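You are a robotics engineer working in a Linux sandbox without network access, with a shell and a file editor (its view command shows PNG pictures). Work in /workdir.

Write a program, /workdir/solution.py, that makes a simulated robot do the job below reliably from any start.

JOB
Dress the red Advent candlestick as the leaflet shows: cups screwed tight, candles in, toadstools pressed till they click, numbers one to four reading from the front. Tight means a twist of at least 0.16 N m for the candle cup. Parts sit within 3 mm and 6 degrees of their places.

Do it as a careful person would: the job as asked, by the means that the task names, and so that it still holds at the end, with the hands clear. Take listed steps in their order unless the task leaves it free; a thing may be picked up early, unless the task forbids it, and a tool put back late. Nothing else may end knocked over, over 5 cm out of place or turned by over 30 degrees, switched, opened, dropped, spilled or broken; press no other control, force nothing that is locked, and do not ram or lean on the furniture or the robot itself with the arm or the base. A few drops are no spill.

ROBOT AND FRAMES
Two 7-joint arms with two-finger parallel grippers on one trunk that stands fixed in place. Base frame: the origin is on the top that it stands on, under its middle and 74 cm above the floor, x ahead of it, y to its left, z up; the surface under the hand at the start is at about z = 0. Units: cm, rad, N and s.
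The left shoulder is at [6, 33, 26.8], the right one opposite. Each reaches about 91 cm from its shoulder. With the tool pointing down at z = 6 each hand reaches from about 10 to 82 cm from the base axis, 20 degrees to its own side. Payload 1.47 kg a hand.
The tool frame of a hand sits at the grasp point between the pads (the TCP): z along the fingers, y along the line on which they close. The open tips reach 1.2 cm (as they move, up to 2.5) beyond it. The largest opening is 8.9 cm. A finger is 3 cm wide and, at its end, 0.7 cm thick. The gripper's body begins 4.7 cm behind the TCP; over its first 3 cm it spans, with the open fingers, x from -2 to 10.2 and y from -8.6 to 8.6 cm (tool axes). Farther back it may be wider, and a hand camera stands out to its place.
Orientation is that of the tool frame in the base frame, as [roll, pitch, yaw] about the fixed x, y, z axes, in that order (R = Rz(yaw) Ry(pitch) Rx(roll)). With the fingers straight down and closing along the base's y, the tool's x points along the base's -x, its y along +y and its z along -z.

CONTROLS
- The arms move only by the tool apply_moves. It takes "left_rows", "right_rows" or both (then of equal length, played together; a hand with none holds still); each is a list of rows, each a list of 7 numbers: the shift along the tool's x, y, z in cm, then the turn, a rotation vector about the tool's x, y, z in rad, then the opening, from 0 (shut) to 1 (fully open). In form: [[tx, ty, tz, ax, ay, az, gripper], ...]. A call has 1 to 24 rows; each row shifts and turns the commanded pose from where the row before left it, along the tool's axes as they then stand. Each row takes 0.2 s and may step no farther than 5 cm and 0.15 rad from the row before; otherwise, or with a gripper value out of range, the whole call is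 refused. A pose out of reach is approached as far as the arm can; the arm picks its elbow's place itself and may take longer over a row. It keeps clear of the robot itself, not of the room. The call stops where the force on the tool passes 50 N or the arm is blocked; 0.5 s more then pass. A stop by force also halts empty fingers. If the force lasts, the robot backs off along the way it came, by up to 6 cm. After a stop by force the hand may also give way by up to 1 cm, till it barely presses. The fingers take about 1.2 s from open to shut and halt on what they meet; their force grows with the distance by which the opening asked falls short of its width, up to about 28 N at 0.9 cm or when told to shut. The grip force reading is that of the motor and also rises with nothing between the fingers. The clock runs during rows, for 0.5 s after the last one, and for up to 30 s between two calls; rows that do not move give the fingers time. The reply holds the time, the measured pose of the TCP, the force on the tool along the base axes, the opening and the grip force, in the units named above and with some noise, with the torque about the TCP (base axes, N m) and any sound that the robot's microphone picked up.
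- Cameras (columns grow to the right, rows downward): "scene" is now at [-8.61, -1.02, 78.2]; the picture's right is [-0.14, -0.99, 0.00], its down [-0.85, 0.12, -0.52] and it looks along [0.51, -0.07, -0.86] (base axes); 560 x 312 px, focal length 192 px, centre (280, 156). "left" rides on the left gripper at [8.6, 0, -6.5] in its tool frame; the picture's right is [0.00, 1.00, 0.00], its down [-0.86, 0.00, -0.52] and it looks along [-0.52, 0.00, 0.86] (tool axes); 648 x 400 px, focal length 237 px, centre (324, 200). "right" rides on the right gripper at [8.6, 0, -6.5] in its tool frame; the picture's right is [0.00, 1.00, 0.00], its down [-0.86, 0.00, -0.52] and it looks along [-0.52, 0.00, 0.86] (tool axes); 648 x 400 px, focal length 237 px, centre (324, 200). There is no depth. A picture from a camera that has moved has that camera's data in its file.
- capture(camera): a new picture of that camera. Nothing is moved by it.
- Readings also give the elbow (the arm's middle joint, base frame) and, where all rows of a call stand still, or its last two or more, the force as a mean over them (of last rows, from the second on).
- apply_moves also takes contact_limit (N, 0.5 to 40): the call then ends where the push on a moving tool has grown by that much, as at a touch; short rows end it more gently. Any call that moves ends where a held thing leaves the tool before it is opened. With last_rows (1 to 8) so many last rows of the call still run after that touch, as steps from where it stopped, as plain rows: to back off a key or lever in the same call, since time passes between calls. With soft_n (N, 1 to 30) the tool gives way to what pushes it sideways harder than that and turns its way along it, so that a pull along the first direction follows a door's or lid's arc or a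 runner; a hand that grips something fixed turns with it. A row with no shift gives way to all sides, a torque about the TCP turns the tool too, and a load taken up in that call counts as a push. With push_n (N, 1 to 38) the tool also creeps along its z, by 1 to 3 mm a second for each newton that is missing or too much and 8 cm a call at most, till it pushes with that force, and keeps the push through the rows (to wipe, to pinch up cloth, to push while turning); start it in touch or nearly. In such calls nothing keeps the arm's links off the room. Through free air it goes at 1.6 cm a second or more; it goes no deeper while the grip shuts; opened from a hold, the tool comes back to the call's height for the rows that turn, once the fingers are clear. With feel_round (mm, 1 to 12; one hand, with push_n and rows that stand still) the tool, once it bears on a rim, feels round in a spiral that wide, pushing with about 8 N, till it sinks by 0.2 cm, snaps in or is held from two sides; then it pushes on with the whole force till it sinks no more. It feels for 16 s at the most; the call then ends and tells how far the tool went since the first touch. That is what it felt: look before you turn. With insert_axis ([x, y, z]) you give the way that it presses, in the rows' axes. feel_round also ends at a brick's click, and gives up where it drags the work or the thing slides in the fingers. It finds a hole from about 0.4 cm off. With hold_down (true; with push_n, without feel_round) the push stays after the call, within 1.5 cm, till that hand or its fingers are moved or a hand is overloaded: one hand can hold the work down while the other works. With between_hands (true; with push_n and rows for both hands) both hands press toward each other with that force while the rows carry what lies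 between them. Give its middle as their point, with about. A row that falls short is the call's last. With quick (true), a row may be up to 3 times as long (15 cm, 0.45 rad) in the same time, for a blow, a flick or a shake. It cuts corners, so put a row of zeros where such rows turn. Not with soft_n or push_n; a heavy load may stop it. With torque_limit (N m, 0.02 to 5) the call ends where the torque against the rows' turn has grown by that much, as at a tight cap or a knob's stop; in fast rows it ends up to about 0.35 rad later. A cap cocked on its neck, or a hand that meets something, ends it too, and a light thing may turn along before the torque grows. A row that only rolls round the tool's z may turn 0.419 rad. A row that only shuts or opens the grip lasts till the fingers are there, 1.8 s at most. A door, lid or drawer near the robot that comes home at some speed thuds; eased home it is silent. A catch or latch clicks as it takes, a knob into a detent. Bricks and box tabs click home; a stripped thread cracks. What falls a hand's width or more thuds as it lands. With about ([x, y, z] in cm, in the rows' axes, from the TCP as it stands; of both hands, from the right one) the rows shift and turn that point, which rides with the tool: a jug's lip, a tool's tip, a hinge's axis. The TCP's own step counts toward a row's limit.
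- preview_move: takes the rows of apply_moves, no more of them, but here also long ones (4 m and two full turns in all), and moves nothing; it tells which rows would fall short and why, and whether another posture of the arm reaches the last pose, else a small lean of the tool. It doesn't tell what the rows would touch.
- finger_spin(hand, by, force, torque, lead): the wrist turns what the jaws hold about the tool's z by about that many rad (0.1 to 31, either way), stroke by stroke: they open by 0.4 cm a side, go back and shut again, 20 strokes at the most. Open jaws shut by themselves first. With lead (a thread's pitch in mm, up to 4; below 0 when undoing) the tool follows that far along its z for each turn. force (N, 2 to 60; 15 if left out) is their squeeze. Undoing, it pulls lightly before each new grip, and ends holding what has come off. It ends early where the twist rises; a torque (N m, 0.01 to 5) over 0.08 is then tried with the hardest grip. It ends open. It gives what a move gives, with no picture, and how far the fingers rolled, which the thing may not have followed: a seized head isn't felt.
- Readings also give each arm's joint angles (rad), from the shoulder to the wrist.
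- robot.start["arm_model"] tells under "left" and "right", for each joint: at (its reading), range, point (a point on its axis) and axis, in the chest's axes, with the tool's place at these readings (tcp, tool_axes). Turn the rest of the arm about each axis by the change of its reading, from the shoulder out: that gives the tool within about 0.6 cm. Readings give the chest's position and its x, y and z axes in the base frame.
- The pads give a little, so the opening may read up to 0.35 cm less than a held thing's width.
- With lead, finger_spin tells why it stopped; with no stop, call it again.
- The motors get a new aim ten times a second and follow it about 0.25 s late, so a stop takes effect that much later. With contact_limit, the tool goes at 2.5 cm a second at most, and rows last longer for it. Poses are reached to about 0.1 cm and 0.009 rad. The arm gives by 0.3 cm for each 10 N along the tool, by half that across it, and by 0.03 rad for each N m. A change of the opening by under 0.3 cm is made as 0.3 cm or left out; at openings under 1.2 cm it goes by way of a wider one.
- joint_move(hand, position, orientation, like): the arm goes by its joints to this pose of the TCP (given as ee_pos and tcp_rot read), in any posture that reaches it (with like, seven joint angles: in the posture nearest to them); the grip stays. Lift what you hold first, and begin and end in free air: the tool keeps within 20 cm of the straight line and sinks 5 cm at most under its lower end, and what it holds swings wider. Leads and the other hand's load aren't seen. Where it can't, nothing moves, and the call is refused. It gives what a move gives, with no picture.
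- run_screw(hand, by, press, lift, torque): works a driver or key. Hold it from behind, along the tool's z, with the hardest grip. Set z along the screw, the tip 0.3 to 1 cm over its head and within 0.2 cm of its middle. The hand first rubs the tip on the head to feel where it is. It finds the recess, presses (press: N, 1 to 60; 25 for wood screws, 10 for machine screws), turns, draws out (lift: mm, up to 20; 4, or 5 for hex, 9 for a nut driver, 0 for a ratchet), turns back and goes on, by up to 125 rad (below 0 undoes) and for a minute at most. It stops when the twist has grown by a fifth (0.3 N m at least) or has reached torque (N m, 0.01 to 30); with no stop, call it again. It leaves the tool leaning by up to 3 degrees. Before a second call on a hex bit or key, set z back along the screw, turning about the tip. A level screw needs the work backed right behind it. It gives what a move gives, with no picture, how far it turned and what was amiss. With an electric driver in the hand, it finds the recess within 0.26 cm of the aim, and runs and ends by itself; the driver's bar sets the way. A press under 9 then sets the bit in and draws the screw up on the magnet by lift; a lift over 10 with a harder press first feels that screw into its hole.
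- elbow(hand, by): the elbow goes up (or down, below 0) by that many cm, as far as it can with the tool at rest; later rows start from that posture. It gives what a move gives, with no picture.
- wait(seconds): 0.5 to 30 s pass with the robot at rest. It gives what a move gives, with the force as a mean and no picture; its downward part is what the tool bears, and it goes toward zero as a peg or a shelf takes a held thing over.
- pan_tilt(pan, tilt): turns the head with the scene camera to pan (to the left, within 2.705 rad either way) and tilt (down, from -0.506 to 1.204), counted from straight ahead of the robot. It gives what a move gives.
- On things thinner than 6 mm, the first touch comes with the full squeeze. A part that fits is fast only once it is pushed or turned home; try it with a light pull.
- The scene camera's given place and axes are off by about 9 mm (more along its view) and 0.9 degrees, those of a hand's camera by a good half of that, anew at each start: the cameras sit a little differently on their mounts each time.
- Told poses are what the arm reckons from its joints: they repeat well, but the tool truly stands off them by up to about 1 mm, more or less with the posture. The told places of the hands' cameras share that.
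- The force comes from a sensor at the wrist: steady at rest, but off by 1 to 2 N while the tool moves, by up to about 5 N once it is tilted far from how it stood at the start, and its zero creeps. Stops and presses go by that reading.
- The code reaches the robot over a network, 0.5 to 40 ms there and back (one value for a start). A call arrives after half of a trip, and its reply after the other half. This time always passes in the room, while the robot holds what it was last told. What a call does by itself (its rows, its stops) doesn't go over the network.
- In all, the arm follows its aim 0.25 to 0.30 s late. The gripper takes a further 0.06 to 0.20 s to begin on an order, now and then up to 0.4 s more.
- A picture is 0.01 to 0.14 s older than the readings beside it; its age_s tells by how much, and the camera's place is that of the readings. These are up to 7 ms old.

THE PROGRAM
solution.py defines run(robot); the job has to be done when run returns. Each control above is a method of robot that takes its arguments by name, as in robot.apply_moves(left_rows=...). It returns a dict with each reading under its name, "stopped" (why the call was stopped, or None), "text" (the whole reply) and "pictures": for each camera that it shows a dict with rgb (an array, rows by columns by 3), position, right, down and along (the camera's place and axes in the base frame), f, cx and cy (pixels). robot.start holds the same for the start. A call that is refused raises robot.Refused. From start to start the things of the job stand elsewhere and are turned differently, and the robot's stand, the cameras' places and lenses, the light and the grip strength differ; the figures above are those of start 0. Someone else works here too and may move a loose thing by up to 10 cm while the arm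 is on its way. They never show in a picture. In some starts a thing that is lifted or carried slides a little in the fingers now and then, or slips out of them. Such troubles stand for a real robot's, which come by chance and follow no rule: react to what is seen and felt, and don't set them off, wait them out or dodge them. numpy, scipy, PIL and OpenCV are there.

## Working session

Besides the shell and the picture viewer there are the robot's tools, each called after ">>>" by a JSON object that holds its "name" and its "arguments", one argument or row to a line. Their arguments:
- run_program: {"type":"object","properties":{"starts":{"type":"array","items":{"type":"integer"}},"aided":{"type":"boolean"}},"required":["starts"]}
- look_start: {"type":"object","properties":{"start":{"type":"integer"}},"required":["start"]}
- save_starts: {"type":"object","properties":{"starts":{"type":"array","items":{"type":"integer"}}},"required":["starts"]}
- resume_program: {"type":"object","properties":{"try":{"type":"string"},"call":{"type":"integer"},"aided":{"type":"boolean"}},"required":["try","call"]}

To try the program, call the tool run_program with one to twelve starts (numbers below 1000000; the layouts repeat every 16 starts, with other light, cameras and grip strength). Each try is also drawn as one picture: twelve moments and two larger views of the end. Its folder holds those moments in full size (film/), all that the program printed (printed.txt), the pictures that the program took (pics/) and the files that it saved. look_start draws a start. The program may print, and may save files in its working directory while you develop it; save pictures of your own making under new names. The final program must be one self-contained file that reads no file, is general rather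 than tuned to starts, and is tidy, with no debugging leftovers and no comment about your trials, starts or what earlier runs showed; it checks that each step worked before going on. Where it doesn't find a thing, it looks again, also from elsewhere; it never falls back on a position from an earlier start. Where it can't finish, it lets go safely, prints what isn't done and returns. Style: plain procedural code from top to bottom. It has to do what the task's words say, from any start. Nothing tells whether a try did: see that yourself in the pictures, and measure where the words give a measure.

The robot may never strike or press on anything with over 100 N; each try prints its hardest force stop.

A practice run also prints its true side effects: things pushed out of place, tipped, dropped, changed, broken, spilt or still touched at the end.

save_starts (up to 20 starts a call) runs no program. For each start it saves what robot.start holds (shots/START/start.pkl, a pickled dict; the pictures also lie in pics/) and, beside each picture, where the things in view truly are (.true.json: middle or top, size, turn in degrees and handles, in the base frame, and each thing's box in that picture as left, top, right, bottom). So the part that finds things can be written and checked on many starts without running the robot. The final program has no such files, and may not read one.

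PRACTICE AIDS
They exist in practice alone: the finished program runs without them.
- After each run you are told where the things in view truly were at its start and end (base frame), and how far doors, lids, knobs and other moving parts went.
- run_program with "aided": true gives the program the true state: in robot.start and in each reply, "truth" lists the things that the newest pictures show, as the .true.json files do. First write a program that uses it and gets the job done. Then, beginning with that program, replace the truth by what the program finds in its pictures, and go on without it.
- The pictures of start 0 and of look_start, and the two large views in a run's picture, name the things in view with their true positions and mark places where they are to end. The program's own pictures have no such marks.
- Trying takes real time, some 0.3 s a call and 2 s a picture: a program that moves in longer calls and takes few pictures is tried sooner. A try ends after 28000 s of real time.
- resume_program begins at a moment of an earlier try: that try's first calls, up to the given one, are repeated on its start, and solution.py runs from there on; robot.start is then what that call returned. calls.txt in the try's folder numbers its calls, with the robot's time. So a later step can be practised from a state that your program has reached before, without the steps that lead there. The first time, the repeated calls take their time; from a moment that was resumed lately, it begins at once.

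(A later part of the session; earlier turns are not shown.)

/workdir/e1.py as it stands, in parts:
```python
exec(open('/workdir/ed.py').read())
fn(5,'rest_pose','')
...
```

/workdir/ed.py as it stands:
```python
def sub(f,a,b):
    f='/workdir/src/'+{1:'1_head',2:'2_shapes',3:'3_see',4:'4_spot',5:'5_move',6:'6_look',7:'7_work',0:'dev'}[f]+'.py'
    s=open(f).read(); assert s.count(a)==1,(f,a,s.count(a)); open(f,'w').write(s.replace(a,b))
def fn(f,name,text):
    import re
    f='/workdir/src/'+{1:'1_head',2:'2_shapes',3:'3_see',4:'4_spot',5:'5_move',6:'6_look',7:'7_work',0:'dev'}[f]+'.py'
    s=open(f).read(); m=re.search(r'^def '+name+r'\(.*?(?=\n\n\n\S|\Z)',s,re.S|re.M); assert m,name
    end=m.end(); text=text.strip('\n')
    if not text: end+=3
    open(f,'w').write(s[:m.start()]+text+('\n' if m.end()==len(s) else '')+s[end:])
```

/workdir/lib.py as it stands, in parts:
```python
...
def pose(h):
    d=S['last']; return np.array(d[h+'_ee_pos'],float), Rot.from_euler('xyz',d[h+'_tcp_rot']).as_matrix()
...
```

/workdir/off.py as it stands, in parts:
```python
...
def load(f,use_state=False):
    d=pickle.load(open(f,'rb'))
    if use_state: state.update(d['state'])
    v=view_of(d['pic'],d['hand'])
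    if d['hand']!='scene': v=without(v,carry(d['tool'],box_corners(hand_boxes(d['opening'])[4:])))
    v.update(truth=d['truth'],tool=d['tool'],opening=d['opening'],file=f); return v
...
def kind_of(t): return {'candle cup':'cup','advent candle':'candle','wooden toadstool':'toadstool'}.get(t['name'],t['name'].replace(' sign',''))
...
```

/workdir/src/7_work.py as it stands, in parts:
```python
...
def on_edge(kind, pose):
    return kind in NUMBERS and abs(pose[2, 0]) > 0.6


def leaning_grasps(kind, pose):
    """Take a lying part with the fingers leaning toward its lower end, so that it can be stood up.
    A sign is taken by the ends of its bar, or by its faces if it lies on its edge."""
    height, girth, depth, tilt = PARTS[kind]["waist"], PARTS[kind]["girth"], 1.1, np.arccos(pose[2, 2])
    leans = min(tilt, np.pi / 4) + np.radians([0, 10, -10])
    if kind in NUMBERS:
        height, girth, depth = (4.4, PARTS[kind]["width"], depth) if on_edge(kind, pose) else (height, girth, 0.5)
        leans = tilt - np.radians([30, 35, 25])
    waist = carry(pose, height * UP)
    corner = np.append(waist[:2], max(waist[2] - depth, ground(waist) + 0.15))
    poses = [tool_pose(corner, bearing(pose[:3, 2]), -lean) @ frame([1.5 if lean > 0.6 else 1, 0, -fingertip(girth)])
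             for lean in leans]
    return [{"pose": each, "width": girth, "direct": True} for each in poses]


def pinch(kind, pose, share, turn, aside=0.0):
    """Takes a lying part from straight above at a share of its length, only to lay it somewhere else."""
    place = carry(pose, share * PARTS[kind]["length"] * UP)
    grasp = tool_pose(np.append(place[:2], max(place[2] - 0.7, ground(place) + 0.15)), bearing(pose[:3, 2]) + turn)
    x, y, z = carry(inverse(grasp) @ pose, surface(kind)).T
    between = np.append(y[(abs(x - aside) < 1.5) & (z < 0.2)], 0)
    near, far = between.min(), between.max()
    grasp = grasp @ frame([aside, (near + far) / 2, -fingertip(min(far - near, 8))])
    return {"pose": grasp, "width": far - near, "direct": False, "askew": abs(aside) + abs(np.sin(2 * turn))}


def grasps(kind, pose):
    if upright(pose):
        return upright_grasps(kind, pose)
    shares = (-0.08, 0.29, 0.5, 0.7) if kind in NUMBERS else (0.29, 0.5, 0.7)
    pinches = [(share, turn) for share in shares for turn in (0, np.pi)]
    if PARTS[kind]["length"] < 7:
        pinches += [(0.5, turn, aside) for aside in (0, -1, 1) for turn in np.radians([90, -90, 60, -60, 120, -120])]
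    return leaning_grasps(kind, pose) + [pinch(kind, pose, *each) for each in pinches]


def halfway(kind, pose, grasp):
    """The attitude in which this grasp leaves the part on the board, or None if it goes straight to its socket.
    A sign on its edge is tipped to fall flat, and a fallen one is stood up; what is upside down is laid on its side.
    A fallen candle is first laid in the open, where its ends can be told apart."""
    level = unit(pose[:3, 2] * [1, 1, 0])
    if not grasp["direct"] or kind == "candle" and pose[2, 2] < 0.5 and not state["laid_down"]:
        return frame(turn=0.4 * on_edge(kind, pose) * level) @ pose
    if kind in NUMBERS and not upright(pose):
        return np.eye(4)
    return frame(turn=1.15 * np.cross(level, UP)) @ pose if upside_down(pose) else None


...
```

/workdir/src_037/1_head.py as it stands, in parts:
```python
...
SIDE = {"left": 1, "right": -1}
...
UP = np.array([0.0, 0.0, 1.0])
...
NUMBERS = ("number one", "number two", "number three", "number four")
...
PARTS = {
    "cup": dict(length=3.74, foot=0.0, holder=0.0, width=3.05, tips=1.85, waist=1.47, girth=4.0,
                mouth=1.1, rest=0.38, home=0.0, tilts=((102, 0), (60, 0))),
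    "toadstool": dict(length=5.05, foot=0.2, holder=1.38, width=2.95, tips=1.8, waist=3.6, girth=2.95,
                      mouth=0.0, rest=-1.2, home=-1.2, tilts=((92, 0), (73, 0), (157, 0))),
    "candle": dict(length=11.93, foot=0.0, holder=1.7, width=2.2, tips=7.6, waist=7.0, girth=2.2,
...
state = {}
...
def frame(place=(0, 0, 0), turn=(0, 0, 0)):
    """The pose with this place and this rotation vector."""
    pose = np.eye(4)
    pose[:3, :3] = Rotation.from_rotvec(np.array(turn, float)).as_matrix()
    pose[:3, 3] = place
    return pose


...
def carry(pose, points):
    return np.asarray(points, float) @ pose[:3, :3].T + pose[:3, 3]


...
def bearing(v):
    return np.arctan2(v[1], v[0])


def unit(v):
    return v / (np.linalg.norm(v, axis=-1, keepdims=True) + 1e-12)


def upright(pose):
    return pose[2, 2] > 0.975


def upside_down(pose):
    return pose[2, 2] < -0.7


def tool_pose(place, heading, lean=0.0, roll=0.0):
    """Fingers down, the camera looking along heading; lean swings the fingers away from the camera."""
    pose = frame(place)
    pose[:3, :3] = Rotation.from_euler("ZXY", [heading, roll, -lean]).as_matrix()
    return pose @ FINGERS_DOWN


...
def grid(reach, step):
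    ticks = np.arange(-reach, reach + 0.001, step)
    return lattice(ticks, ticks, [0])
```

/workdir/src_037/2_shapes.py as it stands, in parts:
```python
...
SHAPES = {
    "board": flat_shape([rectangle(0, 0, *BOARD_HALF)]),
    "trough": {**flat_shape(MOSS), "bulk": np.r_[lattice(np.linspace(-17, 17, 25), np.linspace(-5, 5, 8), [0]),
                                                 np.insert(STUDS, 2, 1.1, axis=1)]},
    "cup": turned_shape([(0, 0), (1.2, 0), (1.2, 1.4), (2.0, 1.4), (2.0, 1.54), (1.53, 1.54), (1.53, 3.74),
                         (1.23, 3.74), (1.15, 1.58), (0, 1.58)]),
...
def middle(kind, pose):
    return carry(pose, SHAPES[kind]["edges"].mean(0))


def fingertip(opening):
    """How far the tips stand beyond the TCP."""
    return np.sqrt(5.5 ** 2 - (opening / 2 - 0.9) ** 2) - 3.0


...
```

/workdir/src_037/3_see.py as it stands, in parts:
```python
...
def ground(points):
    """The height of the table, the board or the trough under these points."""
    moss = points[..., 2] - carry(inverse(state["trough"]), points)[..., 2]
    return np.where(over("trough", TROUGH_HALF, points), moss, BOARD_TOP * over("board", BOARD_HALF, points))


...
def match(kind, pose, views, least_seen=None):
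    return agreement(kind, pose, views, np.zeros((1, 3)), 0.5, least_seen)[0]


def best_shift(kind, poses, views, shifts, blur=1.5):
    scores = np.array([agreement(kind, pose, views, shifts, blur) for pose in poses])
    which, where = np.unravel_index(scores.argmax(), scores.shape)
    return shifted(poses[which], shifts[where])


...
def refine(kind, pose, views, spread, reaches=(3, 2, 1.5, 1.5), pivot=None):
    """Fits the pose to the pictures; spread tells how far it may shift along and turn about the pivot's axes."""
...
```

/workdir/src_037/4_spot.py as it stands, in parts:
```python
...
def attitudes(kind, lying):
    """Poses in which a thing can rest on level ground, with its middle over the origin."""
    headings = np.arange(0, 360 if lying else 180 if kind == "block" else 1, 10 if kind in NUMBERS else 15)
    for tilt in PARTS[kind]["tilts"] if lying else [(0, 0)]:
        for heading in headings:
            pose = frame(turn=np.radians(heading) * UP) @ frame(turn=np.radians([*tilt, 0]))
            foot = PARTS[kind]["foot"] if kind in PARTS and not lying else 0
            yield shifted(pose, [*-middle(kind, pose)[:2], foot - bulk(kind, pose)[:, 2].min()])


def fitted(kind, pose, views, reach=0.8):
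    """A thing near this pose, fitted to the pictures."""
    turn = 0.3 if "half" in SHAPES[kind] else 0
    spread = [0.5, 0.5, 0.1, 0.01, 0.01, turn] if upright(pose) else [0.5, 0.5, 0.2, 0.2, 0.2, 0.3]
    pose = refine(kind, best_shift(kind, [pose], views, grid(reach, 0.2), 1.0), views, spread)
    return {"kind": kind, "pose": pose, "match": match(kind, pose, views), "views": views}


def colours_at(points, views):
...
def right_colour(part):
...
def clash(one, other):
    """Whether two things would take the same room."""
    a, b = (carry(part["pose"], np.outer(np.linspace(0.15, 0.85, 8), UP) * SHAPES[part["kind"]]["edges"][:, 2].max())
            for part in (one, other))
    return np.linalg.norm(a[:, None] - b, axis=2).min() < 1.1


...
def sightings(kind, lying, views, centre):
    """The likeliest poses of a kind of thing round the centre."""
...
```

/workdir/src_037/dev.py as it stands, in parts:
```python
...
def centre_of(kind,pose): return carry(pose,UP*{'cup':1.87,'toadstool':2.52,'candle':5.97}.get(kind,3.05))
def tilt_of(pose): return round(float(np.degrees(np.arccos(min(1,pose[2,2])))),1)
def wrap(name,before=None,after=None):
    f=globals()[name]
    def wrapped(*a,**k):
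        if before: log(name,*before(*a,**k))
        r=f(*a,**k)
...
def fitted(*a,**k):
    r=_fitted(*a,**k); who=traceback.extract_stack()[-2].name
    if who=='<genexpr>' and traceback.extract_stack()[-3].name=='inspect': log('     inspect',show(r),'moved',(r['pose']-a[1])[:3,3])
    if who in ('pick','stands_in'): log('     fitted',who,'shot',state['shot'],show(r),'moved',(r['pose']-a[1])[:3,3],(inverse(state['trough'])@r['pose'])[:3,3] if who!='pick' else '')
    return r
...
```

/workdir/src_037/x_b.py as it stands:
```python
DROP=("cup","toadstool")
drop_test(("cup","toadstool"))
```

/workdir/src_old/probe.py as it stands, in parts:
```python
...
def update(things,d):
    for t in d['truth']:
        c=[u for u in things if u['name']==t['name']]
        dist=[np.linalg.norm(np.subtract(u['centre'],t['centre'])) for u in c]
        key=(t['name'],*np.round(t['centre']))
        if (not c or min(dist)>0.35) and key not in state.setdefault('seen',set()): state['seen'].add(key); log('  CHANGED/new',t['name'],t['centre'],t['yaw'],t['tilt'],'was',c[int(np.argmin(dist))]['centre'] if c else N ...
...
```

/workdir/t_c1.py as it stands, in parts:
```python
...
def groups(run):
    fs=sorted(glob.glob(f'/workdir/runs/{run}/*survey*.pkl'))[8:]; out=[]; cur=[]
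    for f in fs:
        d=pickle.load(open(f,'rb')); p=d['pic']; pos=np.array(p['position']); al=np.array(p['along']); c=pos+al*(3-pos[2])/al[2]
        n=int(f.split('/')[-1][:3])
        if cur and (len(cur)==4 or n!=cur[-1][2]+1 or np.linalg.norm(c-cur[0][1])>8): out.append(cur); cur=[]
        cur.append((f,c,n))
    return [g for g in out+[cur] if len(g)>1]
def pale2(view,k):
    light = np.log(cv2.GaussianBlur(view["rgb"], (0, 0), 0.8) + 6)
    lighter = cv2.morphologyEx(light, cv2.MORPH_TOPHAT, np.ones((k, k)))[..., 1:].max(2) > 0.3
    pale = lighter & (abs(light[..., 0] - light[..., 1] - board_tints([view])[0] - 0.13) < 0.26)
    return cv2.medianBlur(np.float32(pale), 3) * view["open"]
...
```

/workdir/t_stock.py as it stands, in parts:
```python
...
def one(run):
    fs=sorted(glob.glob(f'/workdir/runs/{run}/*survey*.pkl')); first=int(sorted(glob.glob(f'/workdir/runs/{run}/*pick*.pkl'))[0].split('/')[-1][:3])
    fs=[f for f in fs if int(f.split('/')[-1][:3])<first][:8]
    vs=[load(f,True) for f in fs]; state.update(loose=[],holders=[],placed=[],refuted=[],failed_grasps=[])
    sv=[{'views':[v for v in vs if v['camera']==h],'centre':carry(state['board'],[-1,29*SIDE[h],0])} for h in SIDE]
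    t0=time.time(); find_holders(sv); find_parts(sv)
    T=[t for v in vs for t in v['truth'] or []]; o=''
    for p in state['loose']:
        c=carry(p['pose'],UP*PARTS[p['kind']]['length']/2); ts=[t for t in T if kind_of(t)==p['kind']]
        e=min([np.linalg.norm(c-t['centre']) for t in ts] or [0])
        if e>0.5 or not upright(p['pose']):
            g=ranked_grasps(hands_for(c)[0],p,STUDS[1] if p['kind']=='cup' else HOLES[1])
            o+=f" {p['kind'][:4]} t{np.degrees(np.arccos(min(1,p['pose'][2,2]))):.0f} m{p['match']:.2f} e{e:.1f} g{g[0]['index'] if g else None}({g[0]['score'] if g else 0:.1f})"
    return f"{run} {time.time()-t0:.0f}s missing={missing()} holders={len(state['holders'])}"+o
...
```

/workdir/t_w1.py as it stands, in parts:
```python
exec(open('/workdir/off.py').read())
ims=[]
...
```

>>> {"name": "run_program", "arguments": {
  "starts": [2,10,14,13,6,3],
  "aided": true
}}

```text
start 2: the program ran to its end; ended at 1081 s after 809 calls; force stops 0; side effects: none; picture: runs/039_start2/film.png
truly, at the start (base frame, cm): candle trough middle [19.9, 0.2, 3.1], turned -101.0 degrees; advent candle middle [39.2, 30.0, 6.9], turned -90.0 degrees; advent candle middle [39.2, 38.5, 6.9], turned -90.0 degrees; advent candle middle [46.7, 30.0, 6.9], turned -90.0 degrees; advent candle middle [46.7, 38.5, 6.9], turned -90.0 degrees; number one sign middle [31.4, -29.5, 4.2], turned -90.0 degrees; number two sign middle [23.9, -21.0, 4.2], turned -90.0 degrees; number three sign middle [23.9, -29.5, 4.2], turned -90.0 degrees; number four sign middle [31.4, -21.0, 4.2], turned -90.0 degrees; candle cup middle [23.7, 30.0, 2.8], turned -90.0 degrees; candle cup middle [23.7, 38.5, 2.8], turned -90.0 degrees; candle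 cup middle [31.2, 30.0, 2.8], turned -90.0 degrees; candle cup middle [30.5, 36.9, 2.8], turned -95.0 degrees; wooden toadstool middle [39.9, -18.0, 3.6], turned -90.0 degrees; wooden toadstool middle [39.9, -25.0, 3.6], turned -90.0 degrees; wooden toadstool middle [39.9, -32.0, 3.6], turned -90.0 degrees
truly, at the end (base frame, cm): candle trough middle [20.1, 0.2, 3.1], turned -100.0 degrees; advent candle middle [39.3, 30.0, 6.9], turned -90.0 degrees; advent candle middle [39.2, 38.5, 6.9], turned -90.0 degrees; advent candle middle [46.8, 30.1, 6.9], turned -90.0 degrees; advent candle middle [46.7, 38.6, 6.9], turned -90.0 degrees; number one sign middle [31.4, -29.5, 4.2], turned -90.0 degrees; number two sign middle [23.9, -21.0, 4.2], turned -90.0 degrees; number three sign middle [23.9, -29.5, 4.2], turned -90.0 degrees; number four sign middle [31.4, -21.0, 4.2], turned -90.0 degrees; candle cup middle [24.2, 12.3, 6.3], turned -85.0 degrees; candle cup middle [19.9, -12.5, 6.3], turned 121.0 degrees; candle cup middle [22.8, 4.0, 6.3], turned -131.0 degrees; candle cup middle [21.3, -4.2, 6.3], turned 151.0 degrees; wooden toadstool middle [18.9, 0.5, 5.4], turned -22.0 degrees; wooden toadstool middle [20.4, 8.7, 5.4], turned -25.0 degrees; wooden toadstool middle [17.4, -7.8, 5.4], turned -39.0 degrees
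Not done: number one, number two, number three, number four, candle, candle, candle, candle

start 10: the program ran to its end; ended at 1337 s after 947 calls; force stops 0; side effects: none; picture: runs/039_start10/film.png
truly, at the start (base frame, cm): candle trough middle [32.5, 4.9, 3.1], turned -137.0 degrees; advent candle middle [39.7, 28.8, 6.9], turned -91.0 degrees; advent candle middle [39.8, 37.3, 6.9], turned -91.0 degrees; advent candle middle [47.2, 28.7, 6.9], turned -91.0 degrees; advent candle middle [47.3, 37.2, 6.9], turned -91.0 degrees; number one sign middle [31.1, -30.6, 4.2], turned -91.0 degrees; number two sign middle [23.7, -22.0, 4.2], turned -91.0 degrees; number three sign middle [23.6, -30.5, 4.2], turned -91.0 degrees; number four sign middle [31.2, -22.1, 4.2], turned -91.0 degrees; candle cup middle [24.2, 29.0, 2.8], turned -91.0 degrees; candle cup middle [24.3, 37.5, 2.8], turned -91.0 degrees; candle cup middle [31.7, 28.9, 2.8], turned -91.0 degrees; candle cup middle [31.8, 37.4, 2.8], turned -91.0 degrees; wooden toadstool middle [39.7, -19.2, 3.6], turned -91.0 degrees; wooden toadstool middle [39.7, -26.2, 3.6], turned -91.0 degrees; wooden toadstool middle [39.6, -33.2, 3.6], turned -91.0 degrees
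truly, at the end (base frame, cm): candle trough middle [32.5, 4.9, 3.1], turned -137.0 degrees; advent candle middle [39.7, 28.8, 6.9], turned -91.0 degrees; advent candle middle [39.8, 37.3, 6.9], turned -91.0 degrees; advent candle middle [47.2, 28.7, 6.9], turned -91.0 degrees; advent candle middle [47.3, 37.2, 6.9], turned -91.0 degrees; number one sign middle [31.1, -30.6, 4.2], turned -91.0 degrees; number two sign middle [23.7, -22.0, 4.2], turned -91.0 degrees; number three sign middle [23.6, -30.5, 4.2], turned -91.0 degrees; number four sign middle [31.2, -22.1, 4.2], turned -91.0 degrees; candle cup middle [43.1, 12.1, 6.3], turned -107.0 degrees; candle cup middle [24.7, -5.2, 6.3], turned 51.0 degrees; candle cup middle [30.8, 0.6, 6.3], turned 62.0 degrees; candle cup middle [37.0, 6.3, 6.3], turned -167.0 degrees; wooden toadstool middle [31.7, 5.8, 5.4], turned -77.0 degrees; wooden toadstool middle [37.8, 11.5, 5.4], turned -92.0 degrees; wooden toadstool middle [25.6, 0.0, 5.5], turned -90.0 degrees
Not done: number one, number two, number three, number four, candle, candle, candle, candle

start 14: the program ran to its end; ended at 1870 s after 1602 calls; force stops 0; side effects: none; picture: runs/039_start14/film.png
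truly, at the start (base frame, cm): candle trough middle [33.5, -2.9, 3.1], turned 71.0 degrees; advent candle middle [39.1, 23.5, 6.9], turned -90.0 degrees; advent candle middle [39.1, 32.0, 6.9], turned -90.0 degrees; advent candle middle [46.6, 23.5, 6.9], turned -90.0 degrees; advent candle middle [46.6, 32.0, 6.9], turned -90.0 degrees; number one sign middle [31.3, -36.0, 4.2], turned -90.0 degrees; number two sign middle [23.8, -27.6, 4.2], turned -90.0 degrees; number three sign middle [23.8, -36.1, 4.2], turned -90.0 degrees; number four sign middle [31.3, -27.6, 4.2], turned -90.0 degrees; candle cup middle [21.8, 23.0, 2.8], turned -69.0 degrees; candle cup middle [23.6, 31.9, 2.8], turned -90.0 degrees; candle cup middle [33.0, 22.9, 2.8], turned 13.0 degrees; candle cup middle [31.1, 32.0, 2.8], turned -90.0 degrees; wooden toadstool middle [39.7, -24.5, 3.6], turned -90.0 degrees; wooden toadstool middle [39.8, -31.5, 3.6], turned -90.0 degrees; wooden toadstool middle [37.2, -39.1, 2.4], turned -162.0 degrees
truly, at the end (base frame, cm): candle trough middle [33.5, -2.9, 3.1], turned 71.0 degrees; advent candle middle [39.1, 23.5, 6.9], turned -90.0 degrees; advent candle middle [39.1, 32.0, 6.9], turned -90.0 degrees; advent candle middle [46.6, 23.5, 6.9], turned -90.0 degrees; advent candle middle [46.6, 32.0, 6.9], turned -90.0 degrees; number one sign middle [31.3, -36.0, 4.2], turned -90.0 degrees; number two sign middle [23.8, -27.6, 4.2], turned -90.0 degrees; number three sign middle [23.8, -36.1, 4.2], turned -90.0 degrees; number four sign middle [31.3, -27.6, 4.2], turned -90.0 degrees; candle cup middle [27.6, -14.2, 6.3], turned -11.0 degrees; candle cup middle [35.6, 9.7, 6.3], turned -133.0 degrees; candle cup middle [33.0, 1.7, 6.3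], turned 180.0 degrees; candle cup middle [30.3, -6.2, 6.3], turned -110.0 degrees; wooden toadstool middle [34.6, -3.3, 5.4], turned 176.0 degrees; wooden toadstool middle [31.9, -11.2, 5.4], turned -19.0 degrees; wooden toadstool middle [35.3, -0.1, 6.6], turned 176.0 degrees
FAILED toadstool the toadstool does not go home
Not done: number one, number two, number three, number four, candle, candle, candle, candle

start 13: the program ran to its end; ended at 1212 s after 950 calls; force stops 0; side effects: none; picture: runs/039_start13/film.png
truly, at the start (base frame, cm): candle trough middle [26.3, 12.4, 3.1], turned 60.0 degrees; advent candle middle [38.5, 35.1, 6.9], turned -88.0 degrees; advent candle middle [38.3, 43.6, 6.9], turned -88.0 degrees; advent candle middle [46.0, 35.4, 6.9], turned -88.0 degrees; advent candle middle [45.8, 43.9, 6.9], turned -88.0 degrees; number one sign middle [32.4, -24.6, 4.2], turned -88.0 degrees; number two sign middle [24.7, -16.3, 4.2], turned -88.0 degrees; number three sign middle [24.9, -24.8, 4.2], turned -88.0 degrees; number four sign middle [32.1, -16.1, 4.2], turned -88.0 degrees; candle cup middle [30.5, 34.9, 2.8], turned -88.0 degrees; candle cup middle [30.3, 43.4, 2.8], turned -88.0 degrees; wooden toadstool middle [40.5, -12.8, 3.6], turned -88.0 degrees; wooden toadstool middle [40.8, -19.8, 3.6], turned -88.0 degrees; wooden toadstool middle [42.5, -23.9, 2.4], turned 36.0 degrees; black craft board middle [36.3, 9.5, 1.6], turned -88.0 degrees; candlestick leaflet middle [66.4, 2.6, 13.3], turned -89.0 degrees
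truly, at the end (base frame, cm): candle trough middle [26.3, 12.4, 3.1], turned 60.0 degrees; advent candle middle [38.6, 35.1, 6.9], turned -88.0 degrees; advent candle middle [38.3, 43.6, 6.9], turned -88.0 degrees; advent candle middle [46.1, 35.4, 6.9], turned -88.0 degrees; advent candle middle [45.8, 43.8, 6.9], turned -88.0 degrees; number one sign middle [32.4, -24.6, 4.2], turned -88.0 degrees; number two sign middle [24.7, -16.3, 4.2], turned -88.0 degrees; number three sign middle [24.9, -24.8, 4.2], turned -88.0 degrees; number four sign middle [32.2, -16.1, 4.2], turned -88.0 degrees; candle cup middle [30.8, 24.4, 6.3], turned 2.0 degrees; candle cup middle [22.5, 9.8, 6.3], turned -176.0 degrees; candle cup middle [18.3, 2.5, 6.3], turned -132.0 degrees; candle cup middle [26.7, 17.1, 6.3], turned 174.0 degrees; wooden toadstool middle [27.3, 11.8, 5.5], turned -136.0 degrees; wooden toadstool middle [23.1, 4.6, 5.5], turned -109.0 degrees; wooden toadstool middle [31.6, 19.1, 5.4], turned 104.0 degrees
Not done: number one, number two, number three, number four, candle, candle, candle, candle

start 6: the program ran to its end; ended at 2099 s after 1633 calls; force stops 0; side effects: none; picture: runs/039_start6/film.png
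truly, at the start (base frame, cm): candle trough middle [31.0, 5.7, 3.1], turned -73.0 degrees; advent candle middle [39.6, 29.0, 6.9], turned -91.0 degrees; advent candle middle [39.7, 37.5, 6.9], turned -91.0 degrees; advent candle middle [47.1, 28.9, 6.9], turned -91.0 degrees; advent candle middle [47.2, 37.4, 6.9], turned -91.0 degrees; number one sign middle [30.9, -30.4, 4.2], turned -91.0 degrees; number two sign middle [23.5, -21.8, 4.2], turned -91.0 degrees; number three sign middle [23.4, -30.3, 4.2], turned -91.0 degrees; number four sign middle [31.0, -21.9, 4.2], turned -91.0 degrees; candle cup middle [24.1, 29.2, 2.8], turned -91.0 degrees; candle cup middle [24.7, 36.9, 2.8], turned 124.0 degrees; candle cup middle [31.6, 29.1, 2.8], turned -91.0 degrees; candle cup middle [31.7, 37.6, 2.8], turned -91.0 degrees; wooden toadstool middle [39.6, -19.0, 3.6], turned -91.0 degrees; wooden toadstool middle [39.7, -23.6, 2.4], turned -4.0 degrees; wooden toadstool middle [39.4, -33.0, 3.6], turned -91.0 degrees
truly, at the end (base frame, cm): candle trough middle [31.0, 5.7, 3.1], turned -73.0 degrees; advent candle middle [39.6, 29.0, 6.9], turned -91.0 degrees; advent candle middle [39.7, 37.5, 6.9], turned -91.0 degrees; advent candle middle [47.1, 28.9, 6.9], turned -91.0 degrees; advent candle middle [47.2, 37.4, 6.9], turned -91.0 degrees; number one sign middle [30.9, -30.4, 4.2], turned -91.0 degrees; number two sign middle [23.5, -21.8, 4.2], turned -91.0 degrees; number three sign middle [23.4, -30.3, 4.2], turned -91.0 degrees; number four sign middle [31.0, -21.9, 4.2], turned -91.0 degrees; candle cup middle [31.7, 10.3, 6.3], turned -118.0 degrees; candle cup middle [40.8, 16.1, 2.8], turned 41.0 degrees; candle cup middle [29.3, 18.3, 6.3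], turned -89.0 degrees; candle cup middle [34.2, 2.2, 6.3], turned 137.0 degrees; wooden toadstool middle [27.4, 13.3, 5.5], turned -80.0 degrees; wooden toadstool middle [44.4, 15.5, 2.0], turned -177.0 degrees; wooden toadstool middle [29.9, 5.3, 5.4], turned 61.0 degrees
FAILED cup the cup does not go home
FAILED toadstool the toadstool does not go home
Not done: number one, number two, number three, number four, candle, candle, candle, candle

start 3: the program ran to its end; ended at 2665 s after 2036 calls; force stops 1, the hardest at 65 N; side effects: none; picture: runs/039_start3/film.png
truly, at the start (base frame, cm): candle trough middle [20.7, -7.2, 3.1], turned -75.0 degrees; advent candle middle [39.9, 20.7, 6.9], turned -92.0 degrees; advent candle middle [40.1, 29.2, 6.9], turned -92.0 degrees; advent candle middle [47.4, 20.5, 6.9], turned -92.0 degrees; advent candle middle [47.6, 29.0, 6.9], turned -92.0 degrees; number one sign middle [30.0, -38.5, 4.2], turned -92.0 degrees; number two sign middle [22.8, -29.8, 4.2], turned -92.0 degrees; number three sign middle [22.5, -38.2, 4.2], turned -92.0 degrees; number four sign middle [30.3, -30.0, 4.2], turned -92.0 degrees; candle cup middle [24.4, 21.2, 2.8], turned -92.0 degrees; candle cup middle [25.9, 31.2, 2.8], turned 0.0 degrees; candle cup middle [31.3, 19.2, 2.8], turned 148.0 degrees; candle cup middle [32.1, 29.5, 2.8], turned -92.0 degrees; wooden toadstool middle [38.8, -27.3, 3.6], turned -92.0 degrees; wooden toadstool middle [38.6, -34.3, 3.6], turned -92.0 degrees; wooden toadstool middle [38.4, -41.3, 3.6], turned -92.0 degrees
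truly, at the end (base frame, cm): candle trough middle [20.8, -6.9, 3.1], turned -77.0 degrees; advent candle middle [39.9, 20.7, 6.9], turned -92.0 degrees; advent candle middle [40.2, 29.2, 6.9], turned -92.0 degrees; advent candle middle [47.4, 20.5, 6.9], turned -92.0 degrees; advent candle middle [47.7, 29.0, 6.9], turned -92.0 degrees; number one sign middle [30.0, -38.5, 4.2], turned -92.0 degrees; number two sign middle [22.8, -29.7, 4.2], turned -92.0 degrees; number three sign middle [22.5, -38.2, 4.2], turned -92.0 degrees; number four sign middle [30.3, -30.0, 4.2], turned -92.0 degrees; candle cup middle [19.8, 5.8, 6.3], turned -47.0 degrees; candle cup middle [44.0, -7.4, 2.8], turned -47.0 degrees; candle cup middle [39.6, -13.4, 2.8], turned 143.0 degrees; candle cup middle [21.7, -2.3, 6.3], turned 171.0 degrees; wooden toadstool middle [17.6, 1.0, 5.4], turned 126.0 degrees; wooden toadstool middle [21.6, -15.3, 5.4], turned 134.0 degrees; wooden toadstool middle [19.6, -7.2, 5.4], turned -3.0 degrees
FAILED cup the cup does not go home
FAILED cup the cup does not go home
Not done: number one, number two, number three, number four, candle, candle, candle, candle
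```

```bash
cd /workdir; ./dl.sh 039_start2 039_start10 039_start14 039_start13 039_start6 039_start3 | awk 'length>125 || /==/' | cut -c1-800; grep -c 'leant on' runs/039_*/log.txt; grep END runs/039_*/log.txt | cut -c1-330; grep -B6 -A2 'passed 50\|force on the tool passed' runs/039_start3/log.txt | cut -c1-260 | head -20
```

```text
== 039_start2
cup: l9(-1.81) t102 put_d found0.51 r9(-1.81) t101 put_d found0.52 r1(0.46) t101 DROP#377 inser-#377 put_d found0.53 r1(0.42) t102 sits+ 
toadstool: r3(-1.95) t157 put_d found0.67 r2(1.19) t157 put_d found0.67 r1(0.8) t74 DROP#675 inser-#675 put_d found0.72 r0(0.57) t72 pick-#712 found0.66 r2(0.47) t72 feel_+ sits+
== 039_start10
cup: l1(-0.09) t102 DROP#337 inser-#337 put_d found0.45 r1(0.34) t58 pick-#372 right hand): the arm was blocked (arm near the robot's body) found0.46 r0(0.14) t58 pick-#399 right hand): the arm was blocked (arm near the robot's body) found0.48 r9(-1.93) t58 put_d found0.73 l1(1.17) t58 sits+ 
toadstool: r4(-2.61) t72 put_d found0.72 l2(0.42) t74 DROP#707 inser-#707 put_d found0.44 l2(-0.04) t172 pick-#745 found0.45 l2(-0.81) t172 pick-#765 found0.44 l2(-1.45) t172 pick-#794 found0.43 l8(-1.82) t172 put_d miss found0.48 r2(1.01) t180 put_d found0.64 r1(0.78) t72 feel_+ sits+
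== 039_start14
cup: l12(1.19) t0 DROP#239 inser-#239 put_d found0.55 l3(-1.85) t102 put_d found0.56 l3(-1.84) t102 put_d found0.58 l1(0.44) t101 feel_+ sits+ 
cup: l1(0.53) t102 DROP#410 inser-#410 put_d miss miss found0.45 l3(-1.86) t81 put_d found0.63 l5(-2.25) t58 put_d found0.63 l9(-1.86) t58 put_d found0.66 l2(0.6) t58 sits+ 
toadstool: r3(-2.04) t157 put_d found0.73 l2(1.05) t157 put_d found0.60 l10(-1.87) t92 put_d found0.63 l0(0.66) t92 DROP#955 inser-#955 put_d found0.60 l2(-0.03) t72 pick-#986 found0.72 l3(-1.98) t72 put_d found0.64 l9(-1.87) t73 put_d found0.64 l10(-1.87) t73 put_d found0.64 l1(0.89) t73 feel_+ sits+ 
toadstool: r10(-1.84) t92 put_d found0.61 r1(0.86) t92 DROP#1305 inser-#1305 put_d found0.65 l0(-8.0) t157 pick-#1339 found0.62 l1(-7.99) t157 pick-#1370 found0.56 l4(-10.17) t157 pick-#1399 found0.61 l3(-10.33) t157 pick-#1427 found0.60 l6(-10.33) t157 pick-#1456 found0.63 l5(-10.48) t157 pick-#1485 found0.63 l0(-12.0) t157 pick-#1514 found0.57 l20(-12.69) t157 pick-#1542 found0.59 l4(-14.21) t157 pick-#1571 found0.62 l1(-12.04) t157 pick-#1602 FAILED
== 039_start13
toadstool: r0(0.71) t72 DROP#484 inser-#484 put_d found0.46 r2(0.97) t180 put_d found0.40 l1(0.82) t122 feel_+ sits-#658 found0.60 l5(-2.53) t75 put_d found0.66 l1(0.91) t73 feel_+ sits+ 
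toadstool: r12(-3.65) t92 put_d found0.74 l0(0.89) t73 DROP#835 inser-#835 put_d found0.60 l4(-1.92) t72 put_d found0.65 l1(0.92) t74 feel_+ sits+
== 039_start6
cup: l13(1.19) t0 DROP#212 inser-#212 put_d found0.40 l8(-1.8) t180 put_d found0.54 l10(1.19) t180 pick-#291 miss found0.54 l10(1.19) t180 pick-#347 found0.38 l18(-3.07) t0 feel_+ sits+ 
cup: l10(-1.87) t0 pick-#396 found0.52 l2(0.52) t180 DROP#431 inser-#431 put_d found0.54 l11(1.16) t180 pick-#472 found0.54 l13(1.11) t180 pick-#492 found0.42 l0(0.6) t180 feel_-#630 feel_-#726 feel_-#815 inser-#816 put_d found0.54 l10(1.19) t180 pick-#853 found0.54 l12(1.15) t180 pick-#885 found0.54 l7(1.12) t180 pick-#916 found0.54 l14(1.1) t180 pick-#947 found0.54 l5(1.06) t180 pick-#979 found0.54 l17(1.02) t180 pick-#1013 found0.54 l3(1.01) t180 pick-#1048 FAILED 
toadstool: r10(-1.92) t72 pick-#1233 found0.59 r10(-1.91) t72 put_d found0.68 l0(0.83) t73 pick-#1304 found0.69 l2(0.65) t73 pick-#1332 found0.67 l1(0.45) t73 pick-#1360 found0.68 l10(-1.84) t73 put_d found0.69 l10(-1.86) t73 pick-#1448 found0.72 l10(-1.95) t157 pick-#1479 found0.40 l2(1.01) t180 put_d found0.60 l10(-1.85) t73 put_d found0.66 l2(0.64) t73 pick-#1605 found0.68 l0(0.76) t73 pick-#1633 FAILED
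== 039_start3
cup: l1(-1.76) t58 DROP#265 inser-#265 put_d found0.65 l2(-1.61) t180 pick-#287 miss found0.41 l3(-1.83) t180 put_d found0.65 r14(1.2) t180 pick-#381 found0.65 r12(1.15) t180 pick-#415 found0.65 r17(1.12) t180 pick-#446 found0.65 r10(1.09) t180 pick-#477 found0.65 r19(1.07) t180 pick-#509 found0.65 r12(1.15) t180 pick-#545 found0.65 r21(1.02) t180 pick-#580 found0.65 r17(1.12) t180 pick-#612 found0.65 r7(1.02) t180 pick-#644 FAILED 
cup: l8(-2.39) t58 put_d found r14(1.2) t180 pick-#705 found r23(0.84) t180 pick-#738 found r5(0.76) t180 pick-#771 found r1(-0.8) t180 pick-#810 found r23(0.82) t180 pick-#842 found r3(-0.85) t180 pick-#874 found r14(-2.8) t180 pick-#905 found r17(-2.88) t180 pick-#939 found r10(-2.91) t180 pick-#975 found r19(-2.93) t180 pick-#1007 found r21(-2.98) t180 pick-#1040 FAILED 
toadstool: r2(-1.54) t72 DROP#1301 inser-#1301 put_d miss found0.39 r2(-1.92) t180 feel_-#1444 feel_-#1534 feel_-#1617 inser-#1618 put_d found0.44 r1(0.25) t180 put_d found0.39 l2(1.04) t122 pick-#1709 found0.36 l10(-1.84) t122 put_d found0.39 l0(0.55) t121 feel_+ sits-#1890 found0.57 r7(-2.06) t73 put_d found0.66 l10(-1.8) t73 put_d found0.63 l1(1.31) t73 feel_+ sits+
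runs/039_start10/log.txt:0
runs/039_start13/log.txt:0
runs/039_start14/log.txt:0
runs/039_start2/log.txt:0
runs/039_start3/log.txt:0
runs/039_start6/log.txt:0
runs/039_start10/log.txt:[1337 #945] END []
runs/039_start13/log.txt:[1212 #950] END []
runs/039_start14/log.txt:[1870 #1602] END [('wooden toadstool', [35.3, -0.1, 6.6], 157)]
runs/039_start2/log.txt:[1081 #805] END []
runs/039_start3/log.txt:[2664 #2036] END [('candle cup', [44.0, -7.4, 2.8], 58), ('candle cup', [39.6, -13.4, 2.8], 180)]
runs/039_start6/log.txt:[2099 #1633] END [('candle cup', [40.8, 16.1, 2.8], 180), ('wooden toadstool', [44.4, 15.5, 2.0], 73)]
[1618 #1197]        apply_ r {} [17.24  0.98 10.33] F [-10.6  -0.6  34.8] [-105.3    0.2   -0.4] op 0.0 q7 -0.079 
[1619 #1198]        apply_ r {} [17.25  0.97 10.33] F [-11.7   0.   36.9] [-105.3    0.1   -0.4] op 0.0 q7 -0.08 
[1619 #1199]        apply_ r {} [17.29  0.97 10.33] F [-11.6   0.5  36.6] [-105.8    0.3   -0.8] op 0.0 q7 -0.082 
[1620 #1200]        apply_ r {} [17.27  0.97 10.32] F [-9.8  0.2 36.7] [-105.4    0.2   -0.1] op 0.0 q7 -0.072 
[1621 #1201]        apply_ r {} [17.26  0.84 10.32] F [-8.3  3.1 36.4] [-105.4   -0.1   -0.4] op 0.0 q7 -0.08 
[1622 #1202]        apply_ r {} [17.18  0.79 10.3 ] F [-7.4  2.5 36.2] [-105.4   -0.1   -0.3] op 0.0 q7 -0.077 
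[1623 #1203]        apply_ r {} [17.14  0.65 10.08] F [-0.4 -0.7  3.7] [-105.9    0.3   -0.3] op 0.0 q7 -0.066 heard: snap / stopped in row 1 (right hand): the force on the tool passed its limit at 65 N (the readings are from after the stop)
[1625 #1205]    press_home -> True
[1625 #1205] fit_part ===== toadstool (0.0, -1.2)
```

```bash
cd /workdir && cp -r src src_039 && python - <<'P'
exec(open('/workdir/ed.py').read())
sub(1,"tilts=((92, 0), (73, 0), (157, 0))","tilts=((92, 0), (73, 0), (122, 0), (157, 0))")
sub(1,'''def upside_down(pose):
    return pose[2, 2] < -0.7
''','''def upside_down(pose):
    return pose[2, 2] < -0.4


def on_its_head(pose):
    return pose[2, 2] < -0.975
''')
sub(4,'''    for tilt in PARTS[kind]["tilts"] if lying else [(0, 0)]:
''','''    standing = [(0, 0), (180, 0)] if kind in ("cup", "toadstool") else [(0, 0)]
    for tilt in PARTS[kind]["tilts"] if lying else standing:
''')
sub(7,'''    poses = [tool_pose(corner, bearing(pose[:3, 2]), -lean) @ frame([1.5 if lean > 0.6 else 1, 0, -fingertip(girth)])
             for lean in leans]
''','''    heading = bearing(pose[:3, 1 if on_its_head(pose) else 2])
    poses = [tool_pose(corner, heading, -lean) @ frame([1.5 if lean > 0.6 else 1, 0, -fingertip(girth)])
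             for lean in leans]
''')
sub(7,'''    return leaning_grasps(kind, pose) + [pinch(kind, pose, *each) for each in pinches]
''','''    alike = [pose @ frame(turn=angle * UP) for angle in np.radians(np.arange(0, 360 if on_its_head(pose) else 1, 30))]
    leaning = [grasp for each in alike for grasp in leaning_grasps(kind, each)]
    return leaning + [pinch(kind, pose, *each) for each in pinches]
''')
fn(7,'halfway','''def halfway(kind, pose, grasp):
    """The attitude in which this grasp leaves the part on the board, or None if it goes straight to its socket.
    A sign on its edge is tipped to fall flat, and a fallen one is stood up; what is upside down is laid on its side.
    A fallen candle is first laid in the open, where its ends can be told apart."""
    if not grasp["direct"] or kind == "candle" and pose[2, 2] < 0.5 and not state["laid_down"]:
        return frame(turn=0.4 * on_edge(kind, pose) * unit(pose[:3, 2] * [1, 1, 0])) @ pose
    if kind in NUMBERS and not upright(pose):
        return np.eye(4)
    return frame(turn=(1.66 - tilt_of(pose)) * grasp["pose"][:3, 1]) @ pose if upside_down(pose) else None
''')
sub(7,'1.1, np.arccos(pose[2, 2])','1.1, tilt_of(pose)')
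sub(1,'''def upright(pose):''','''def tilt_of(pose):
    return np.arccos(np.clip(pose[2, 2], -1, 1))


def upright(pose):''')
s=open('src/dev.py').read().replace('tilt_of','tilt_deg').replace('np.arccos(min(1,pose[2,2]))','tilt_of(pose)'); open('src/dev.py','w').write(s)
P
cat > t_h1.py <<'P'
exec(open('/workdir/off.py').read())
from multiprocessing import Pool
def one(run):
    fs=sorted(glob.glob(f'/workdir/runs/{run}/*survey*.pkl')); first=int(sorted(glob.glob(f'/workdir/runs/{run}/*pick*.pkl'))[0].split('/')[-1][:3])
    fs=[f for f in fs if int(f.split('/')[-1][:3])<first][:8]
    vs=[load(f,True) for f in fs]; state.update(loose=[],holders=[],placed=[],refuted=[],failed_grasps=[]); o=run
    for kind,h in (('cup','left'),('toadstool','right')):
        S=[s for s in sightings(kind,False,[v for v in vs if v['camera']==h],carry(state['board'],[-1,29*SIDE[h],0])) if right_colour(s)]
        S.sort(key=lambda s:-s['match']); done=[]
        for s in S:
            if any(clash(s,d) for d in done) or s['match']<0.36: continue
            done.append(s); r=[x['match'] for x in S if clash(x,s) and upright(x['pose'])!=upright(s['pose'])]
            o+=f" {kind[0]}{'' if upright(s['pose']) else 'HEAD'}{s['match']:.2f}/{max(r,default=0):.2f}"
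    return o.replace('0.','.')
with Pool(2) as P: print('\n'.join(P.map(one,sys.argv[1:])))
P
time python t_h1.py $(cd runs; ls -d 033_* 020_start3[457] 020_start4[1357] 021_start5[58] 039_*)
```

```text
020_start34 c.84/.64 c.82/.71 c.81/.62 c.74/.57 cHEAD.52/.44 t.75/.24 t.74/.16 t.72/.23
020_start35 c.83/.61 c.80/.59 c.79/.67 c.69/.58 cHEAD.49/.00 t.73/.13 t.69/.16 t.65/.21
020_start37 c.82/.66 c.80/.59 c.78/.69 c.68/.64 cHEAD.51/.00 t.70/.18 t.69/.13 t.66/.20
020_start41 c.84/.53 c.80/.64 c.80/.55 c.72/.55 cHEAD.50/.46 t.67/.00 t.65/.19
020_start43 c.82/.64 c.78/.55 c.74/.64 c.64/.55 cHEAD.53/.00 t.71/.28 t.65/.17
020_start45 c.80/.57 c.79/.63 c.79/.67 c.74/.57 cHEAD.45/.00 c.43/.00 t.67/.19 t.66/.00
020_start47 c.84/.67 c.79/.57 c.76/.66 c.69/.59 cHEAD.54/.00 cHEAD.45/.00 t.67/.16 t.57/.22 t.56/.31
021_start55 c.82/.63 c.79/.59 c.78/.66 c.68/.56 cHEAD.46/.00 cHEAD.44/.00 t.72/.21 t.72/.00 t.64/.24
021_start58 c.85/.64 c.82/.58 c.79/.69 c.73/.63 cHEAD.48/.00 t.72/.16 t.66/.18 t.62/.26
033_start108 c.81/.64 c.79/.58 c.77/.67 c.67/.60 cHEAD.51/.41 t.71/.00 t.68/.11
033_start109 c.82/.59 c.81/.61 c.78/.70 c.72/.63 cHEAD.51/.00 c.46/.00 t.68/.00 t.65/.23
033_start110 c.84/.61 c.82/.73 c.81/.62 c.73/.60 cHEAD.50/.48 t.73/.14 t.68/.20
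033_start111 c.82/.64 c.81/.60 c.78/.67 c.72/.63 cHEAD.45/.00 c.42/.00 t.67/.00 t.65/.17 t.60/.20
033_start112 c.81/.61 c.78/.58 c.73/.66 c.71/.59 cHEAD.42/.00 t.63/.17 t.59/.00
033_start113 c.79/.61 c.78/.66 c.70/.65 c.66/.57 cHEAD.49/.00 t.73/.15 t.63/.21
033_start116 c.83/.64 c.80/.59 c.79/.62 c.72/.57 cHEAD.52/.00 t.70/.22 t.61/.16
033_start117 c.84/.65 c.82/.70 c.82/.60 c.69/.66 cHEAD.50/.00 cHEAD.50/.00 t.72/.19 t.65/.15 t.62/.21
033_start118 c.85/.61 c.81/.70 c.81/.57 c.72/.65 cHEAD.51/.00 cHEAD.49/.00 t.70/.20 t.70/.17
033_start120 c.83/.64 c.79/.58 c.76/.67 c.67/.58 cHEAD.52/.00 cHEAD.40/.00 t.65/.19
039_start10 c.83/.68 c.80/.61 c.73/.71 c.72/.68 cHEAD.50/.48 t.66/.22 t.65/.18 t.62/.18
039_start13 c.83/.64 c.81/.57 c.79/.69 c.69/.64 cHEAD.48/.00 cHEAD.45/.00 t.69/.00 t.63/.21
039_start14 c.82/.72 c.81/.62 c.79/.60 c.69/.60 cHEAD.49/.00 t.67/.00 t.60/.19
039_start2 c.78/.59 c.78/.62 c.75/.66 c.70/.61 cHEAD.51/.00 cHEAD.48/.00 t.71/.00 t.69/.20 t.66/.22
039_start3 c.81/.63 c.81/.62 c.74/.64 c.70/.58 c.47/.00 t.63/.25 t.61/.00 t.59/.00
039_start6 c.84/.64 c.81/.63 c.80/.68 c.73/.64 cHEAD.49/.46 t.70/.18 t.60/.20
real	0m13.473s
user	0m23.955s
sys	0m1.019s
```

```bash
cd /workdir && cat > t_h2.py <<'P'
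src=open('/workdir/t_c1.py').read(); exec(src[:src.index('def pale2')])
def one(g):
    vs=[load(f,True) for f,_,_ in g]; c=np.mean([x[1] for x in g],0); c[2]=ground(c)
    state['placed']=[p for p in state['placed'] if p[0]!='x']; o=''
    T={tuple(np.round(t['centre'],0)):t for v in vs for t in v['truth'] or [] if kind_of(t) in('cup','toadstool') and t['tilt']>110 and abs(np.array(t['centre'])-c)[:2].max()<20}.values()
    for t in T:
        kind=kind_of(t); state['loose']=[p for p in state['loose'] if np.linalg.norm(middle(p['kind'],p['pose'])-t['centre'])>2.5]
        S=sorted([s for l in (0,1) for s in sightings(kind,l,vs,c) if np.linalg.norm(middle(kind,s['pose'])-t['centre'])<2.5],key=lambda s:-s['match'])
        seen=set(); o+=f"\n{g[0][0][14:30]} {kind} t{t['tilt']} d{np.linalg.norm((t['centre']-c)[:2]):.0f}:"
        for s in S:
            k=round(np.degrees(tilt_of(s['pose']))/20)
            if k not in seen: seen.add(k); o+=f" t{np.degrees(tilt_of(s['pose'])):.0f}={s['match']:.2f}{'' if right_colour(s) else 'col'}"
    return o
G=[g for r in sys.argv[2:] for g in groups(r)[::int(sys.argv[1])]]
with Pool(2) as P: print(''.join(P.map(one,G,1)))
P
time timeout 570 python t_h2.py 3 039_start3 039_start6 039_start10 039_start13 037_start1
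```

```text
039_start3/019_s cup t180 d12: t178=0.70 t0=0.60 t51=0.47
039_start3/040_s cup t180 d13: t178=0.63 t59=0.50 t0=0.46 t105=0.31
039_start3/054_s cup t180 d1: t179=0.71 t0=0.58 t56=0.39
039_start3/069_s cup t180 d0: t179=0.72 t0=0.60 t57=0.38
039_start3/084_s cup t180 d0: t179=0.74 t0=0.59 t54=0.44
039_start3/100_s cup t180 d7: t179=0.63 t0=0.56 t56=0.49
039_start3/115_s cup t180 d0: t180=0.72 t0=0.59 t52=0.42
039_start3/130_s cup t180 d0: t179=0.73 t0=0.58 t55=0.43
039_start3/145_s cup t180 d0: t179=0.73 t0=0.59 t56=0.41
039_start3/180_s cup t180 d9: t179=0.69 t0=0.54 t61=0.46
039_start3/180_s toadstool t180 d18: t179=0.65 t75=0.40
039_start3/198_s cup t180 d12: t178=0.73 t0=0.54 t63=0.44
039_start3/198_s toadstool t122 d0: t123=0.59 t0=0.21col
039_start6/040_s cup t180 d1: t180=0.75 t0=0.51 t60=0.35
039_start6/054_s cup t180 d0: t179=0.74 t0=0.48 t60=0.36
039_start6/072_s cup t180 d0: t180=0.72 t0=0.57 t59=0.35
039_start6/090_s cup t180 d0: t179=0.76 t0=0.51 t62=0.34
039_start6/105_s cup t180 d0: t179=0.77 t0=0.53 t63=0.36
039_start6/157_s cup t180 d4: t180=0.74 t0=0.47 t60=0.38
039_start6/172_s cup t180 d23: t179=0.76 t0=0.46 t59=0.41 t103=0.36
039_start6/172_s toadstool t157 d5: t157=0.72 t0=0.25col t177=0.21
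039_start6/187_s cup t180 d4: t179=0.70 t0=0.46 t59=0.36
039_start10/095_ toadstool t172 d10: t172=0.63 t160=0.43 t70=0.36 t0=0.24col
039_start10/110_ toadstool t172 d0: t172=0.67 t163=0.46 t74=0.26col t0=0.17col
039_start13/064_ toadstool t180 d3: t179=0.68 t168=0.45 t93=0.32 t0=0.22col
037_start1/120_s toadstool t121 d1: t122=0.63
real	1m26.584s
user	2m46.486s
sys	0m0.571s
```

```bash
cd /workdir && python - <<'P'
exec(open('/workdir/ed.py').read())
fn(4,'fitted','''def fitted(kind, pose, views, reach=0.8):
    """A thing near this pose, fitted to the pictures. Of two like outlines, one on its head is the less likely."""
    turn = 0.3 if "half" in SHAPES[kind] else 0
    spread = [0.5, 0.5, 0.1, 0.01, 0.01, turn] if upright(pose) else [0.5, 0.5, 0.2, 0.2, 0.2, 0.3]
    pose = refine(kind, best_shift(kind, [pose], views, grid(reach, 0.2), 1.0), views, spread)
    likelihood = 0.91 if on_its_head(pose) else 1
    return {"kind": kind, "pose": pose, "match": likelihood * match(kind, pose, views), "views": views}
''')
# pinches of a part on its head take their heading from its y axis too
sub(1,'''def tool_pose(''','''def heading_of(pose):
    """The way that a fallen part points."""
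    return bearing(pose[:3, 1 if on_its_head(pose) else 2])


def tool_pose(''')
sub(7,'''    heading = bearing(pose[:3, 1 if on_its_head(pose) else 2])
    poses = [tool_pose(corner, heading, -lean)''','''    poses = [tool_pose(corner, heading_of(pose), -lean)''')
sub(7,'''ground(place) + 0.15)), bearing(pose[:3, 2]) + turn)''','''ground(place) + 0.15)), heading_of(pose) + turn)''')
P
awk 'length>120' src/[1-7]_*.py; ./mk.sh src/dev.py src/x_drop.py src/x_b.py
```

```text
1567 solution.py
```

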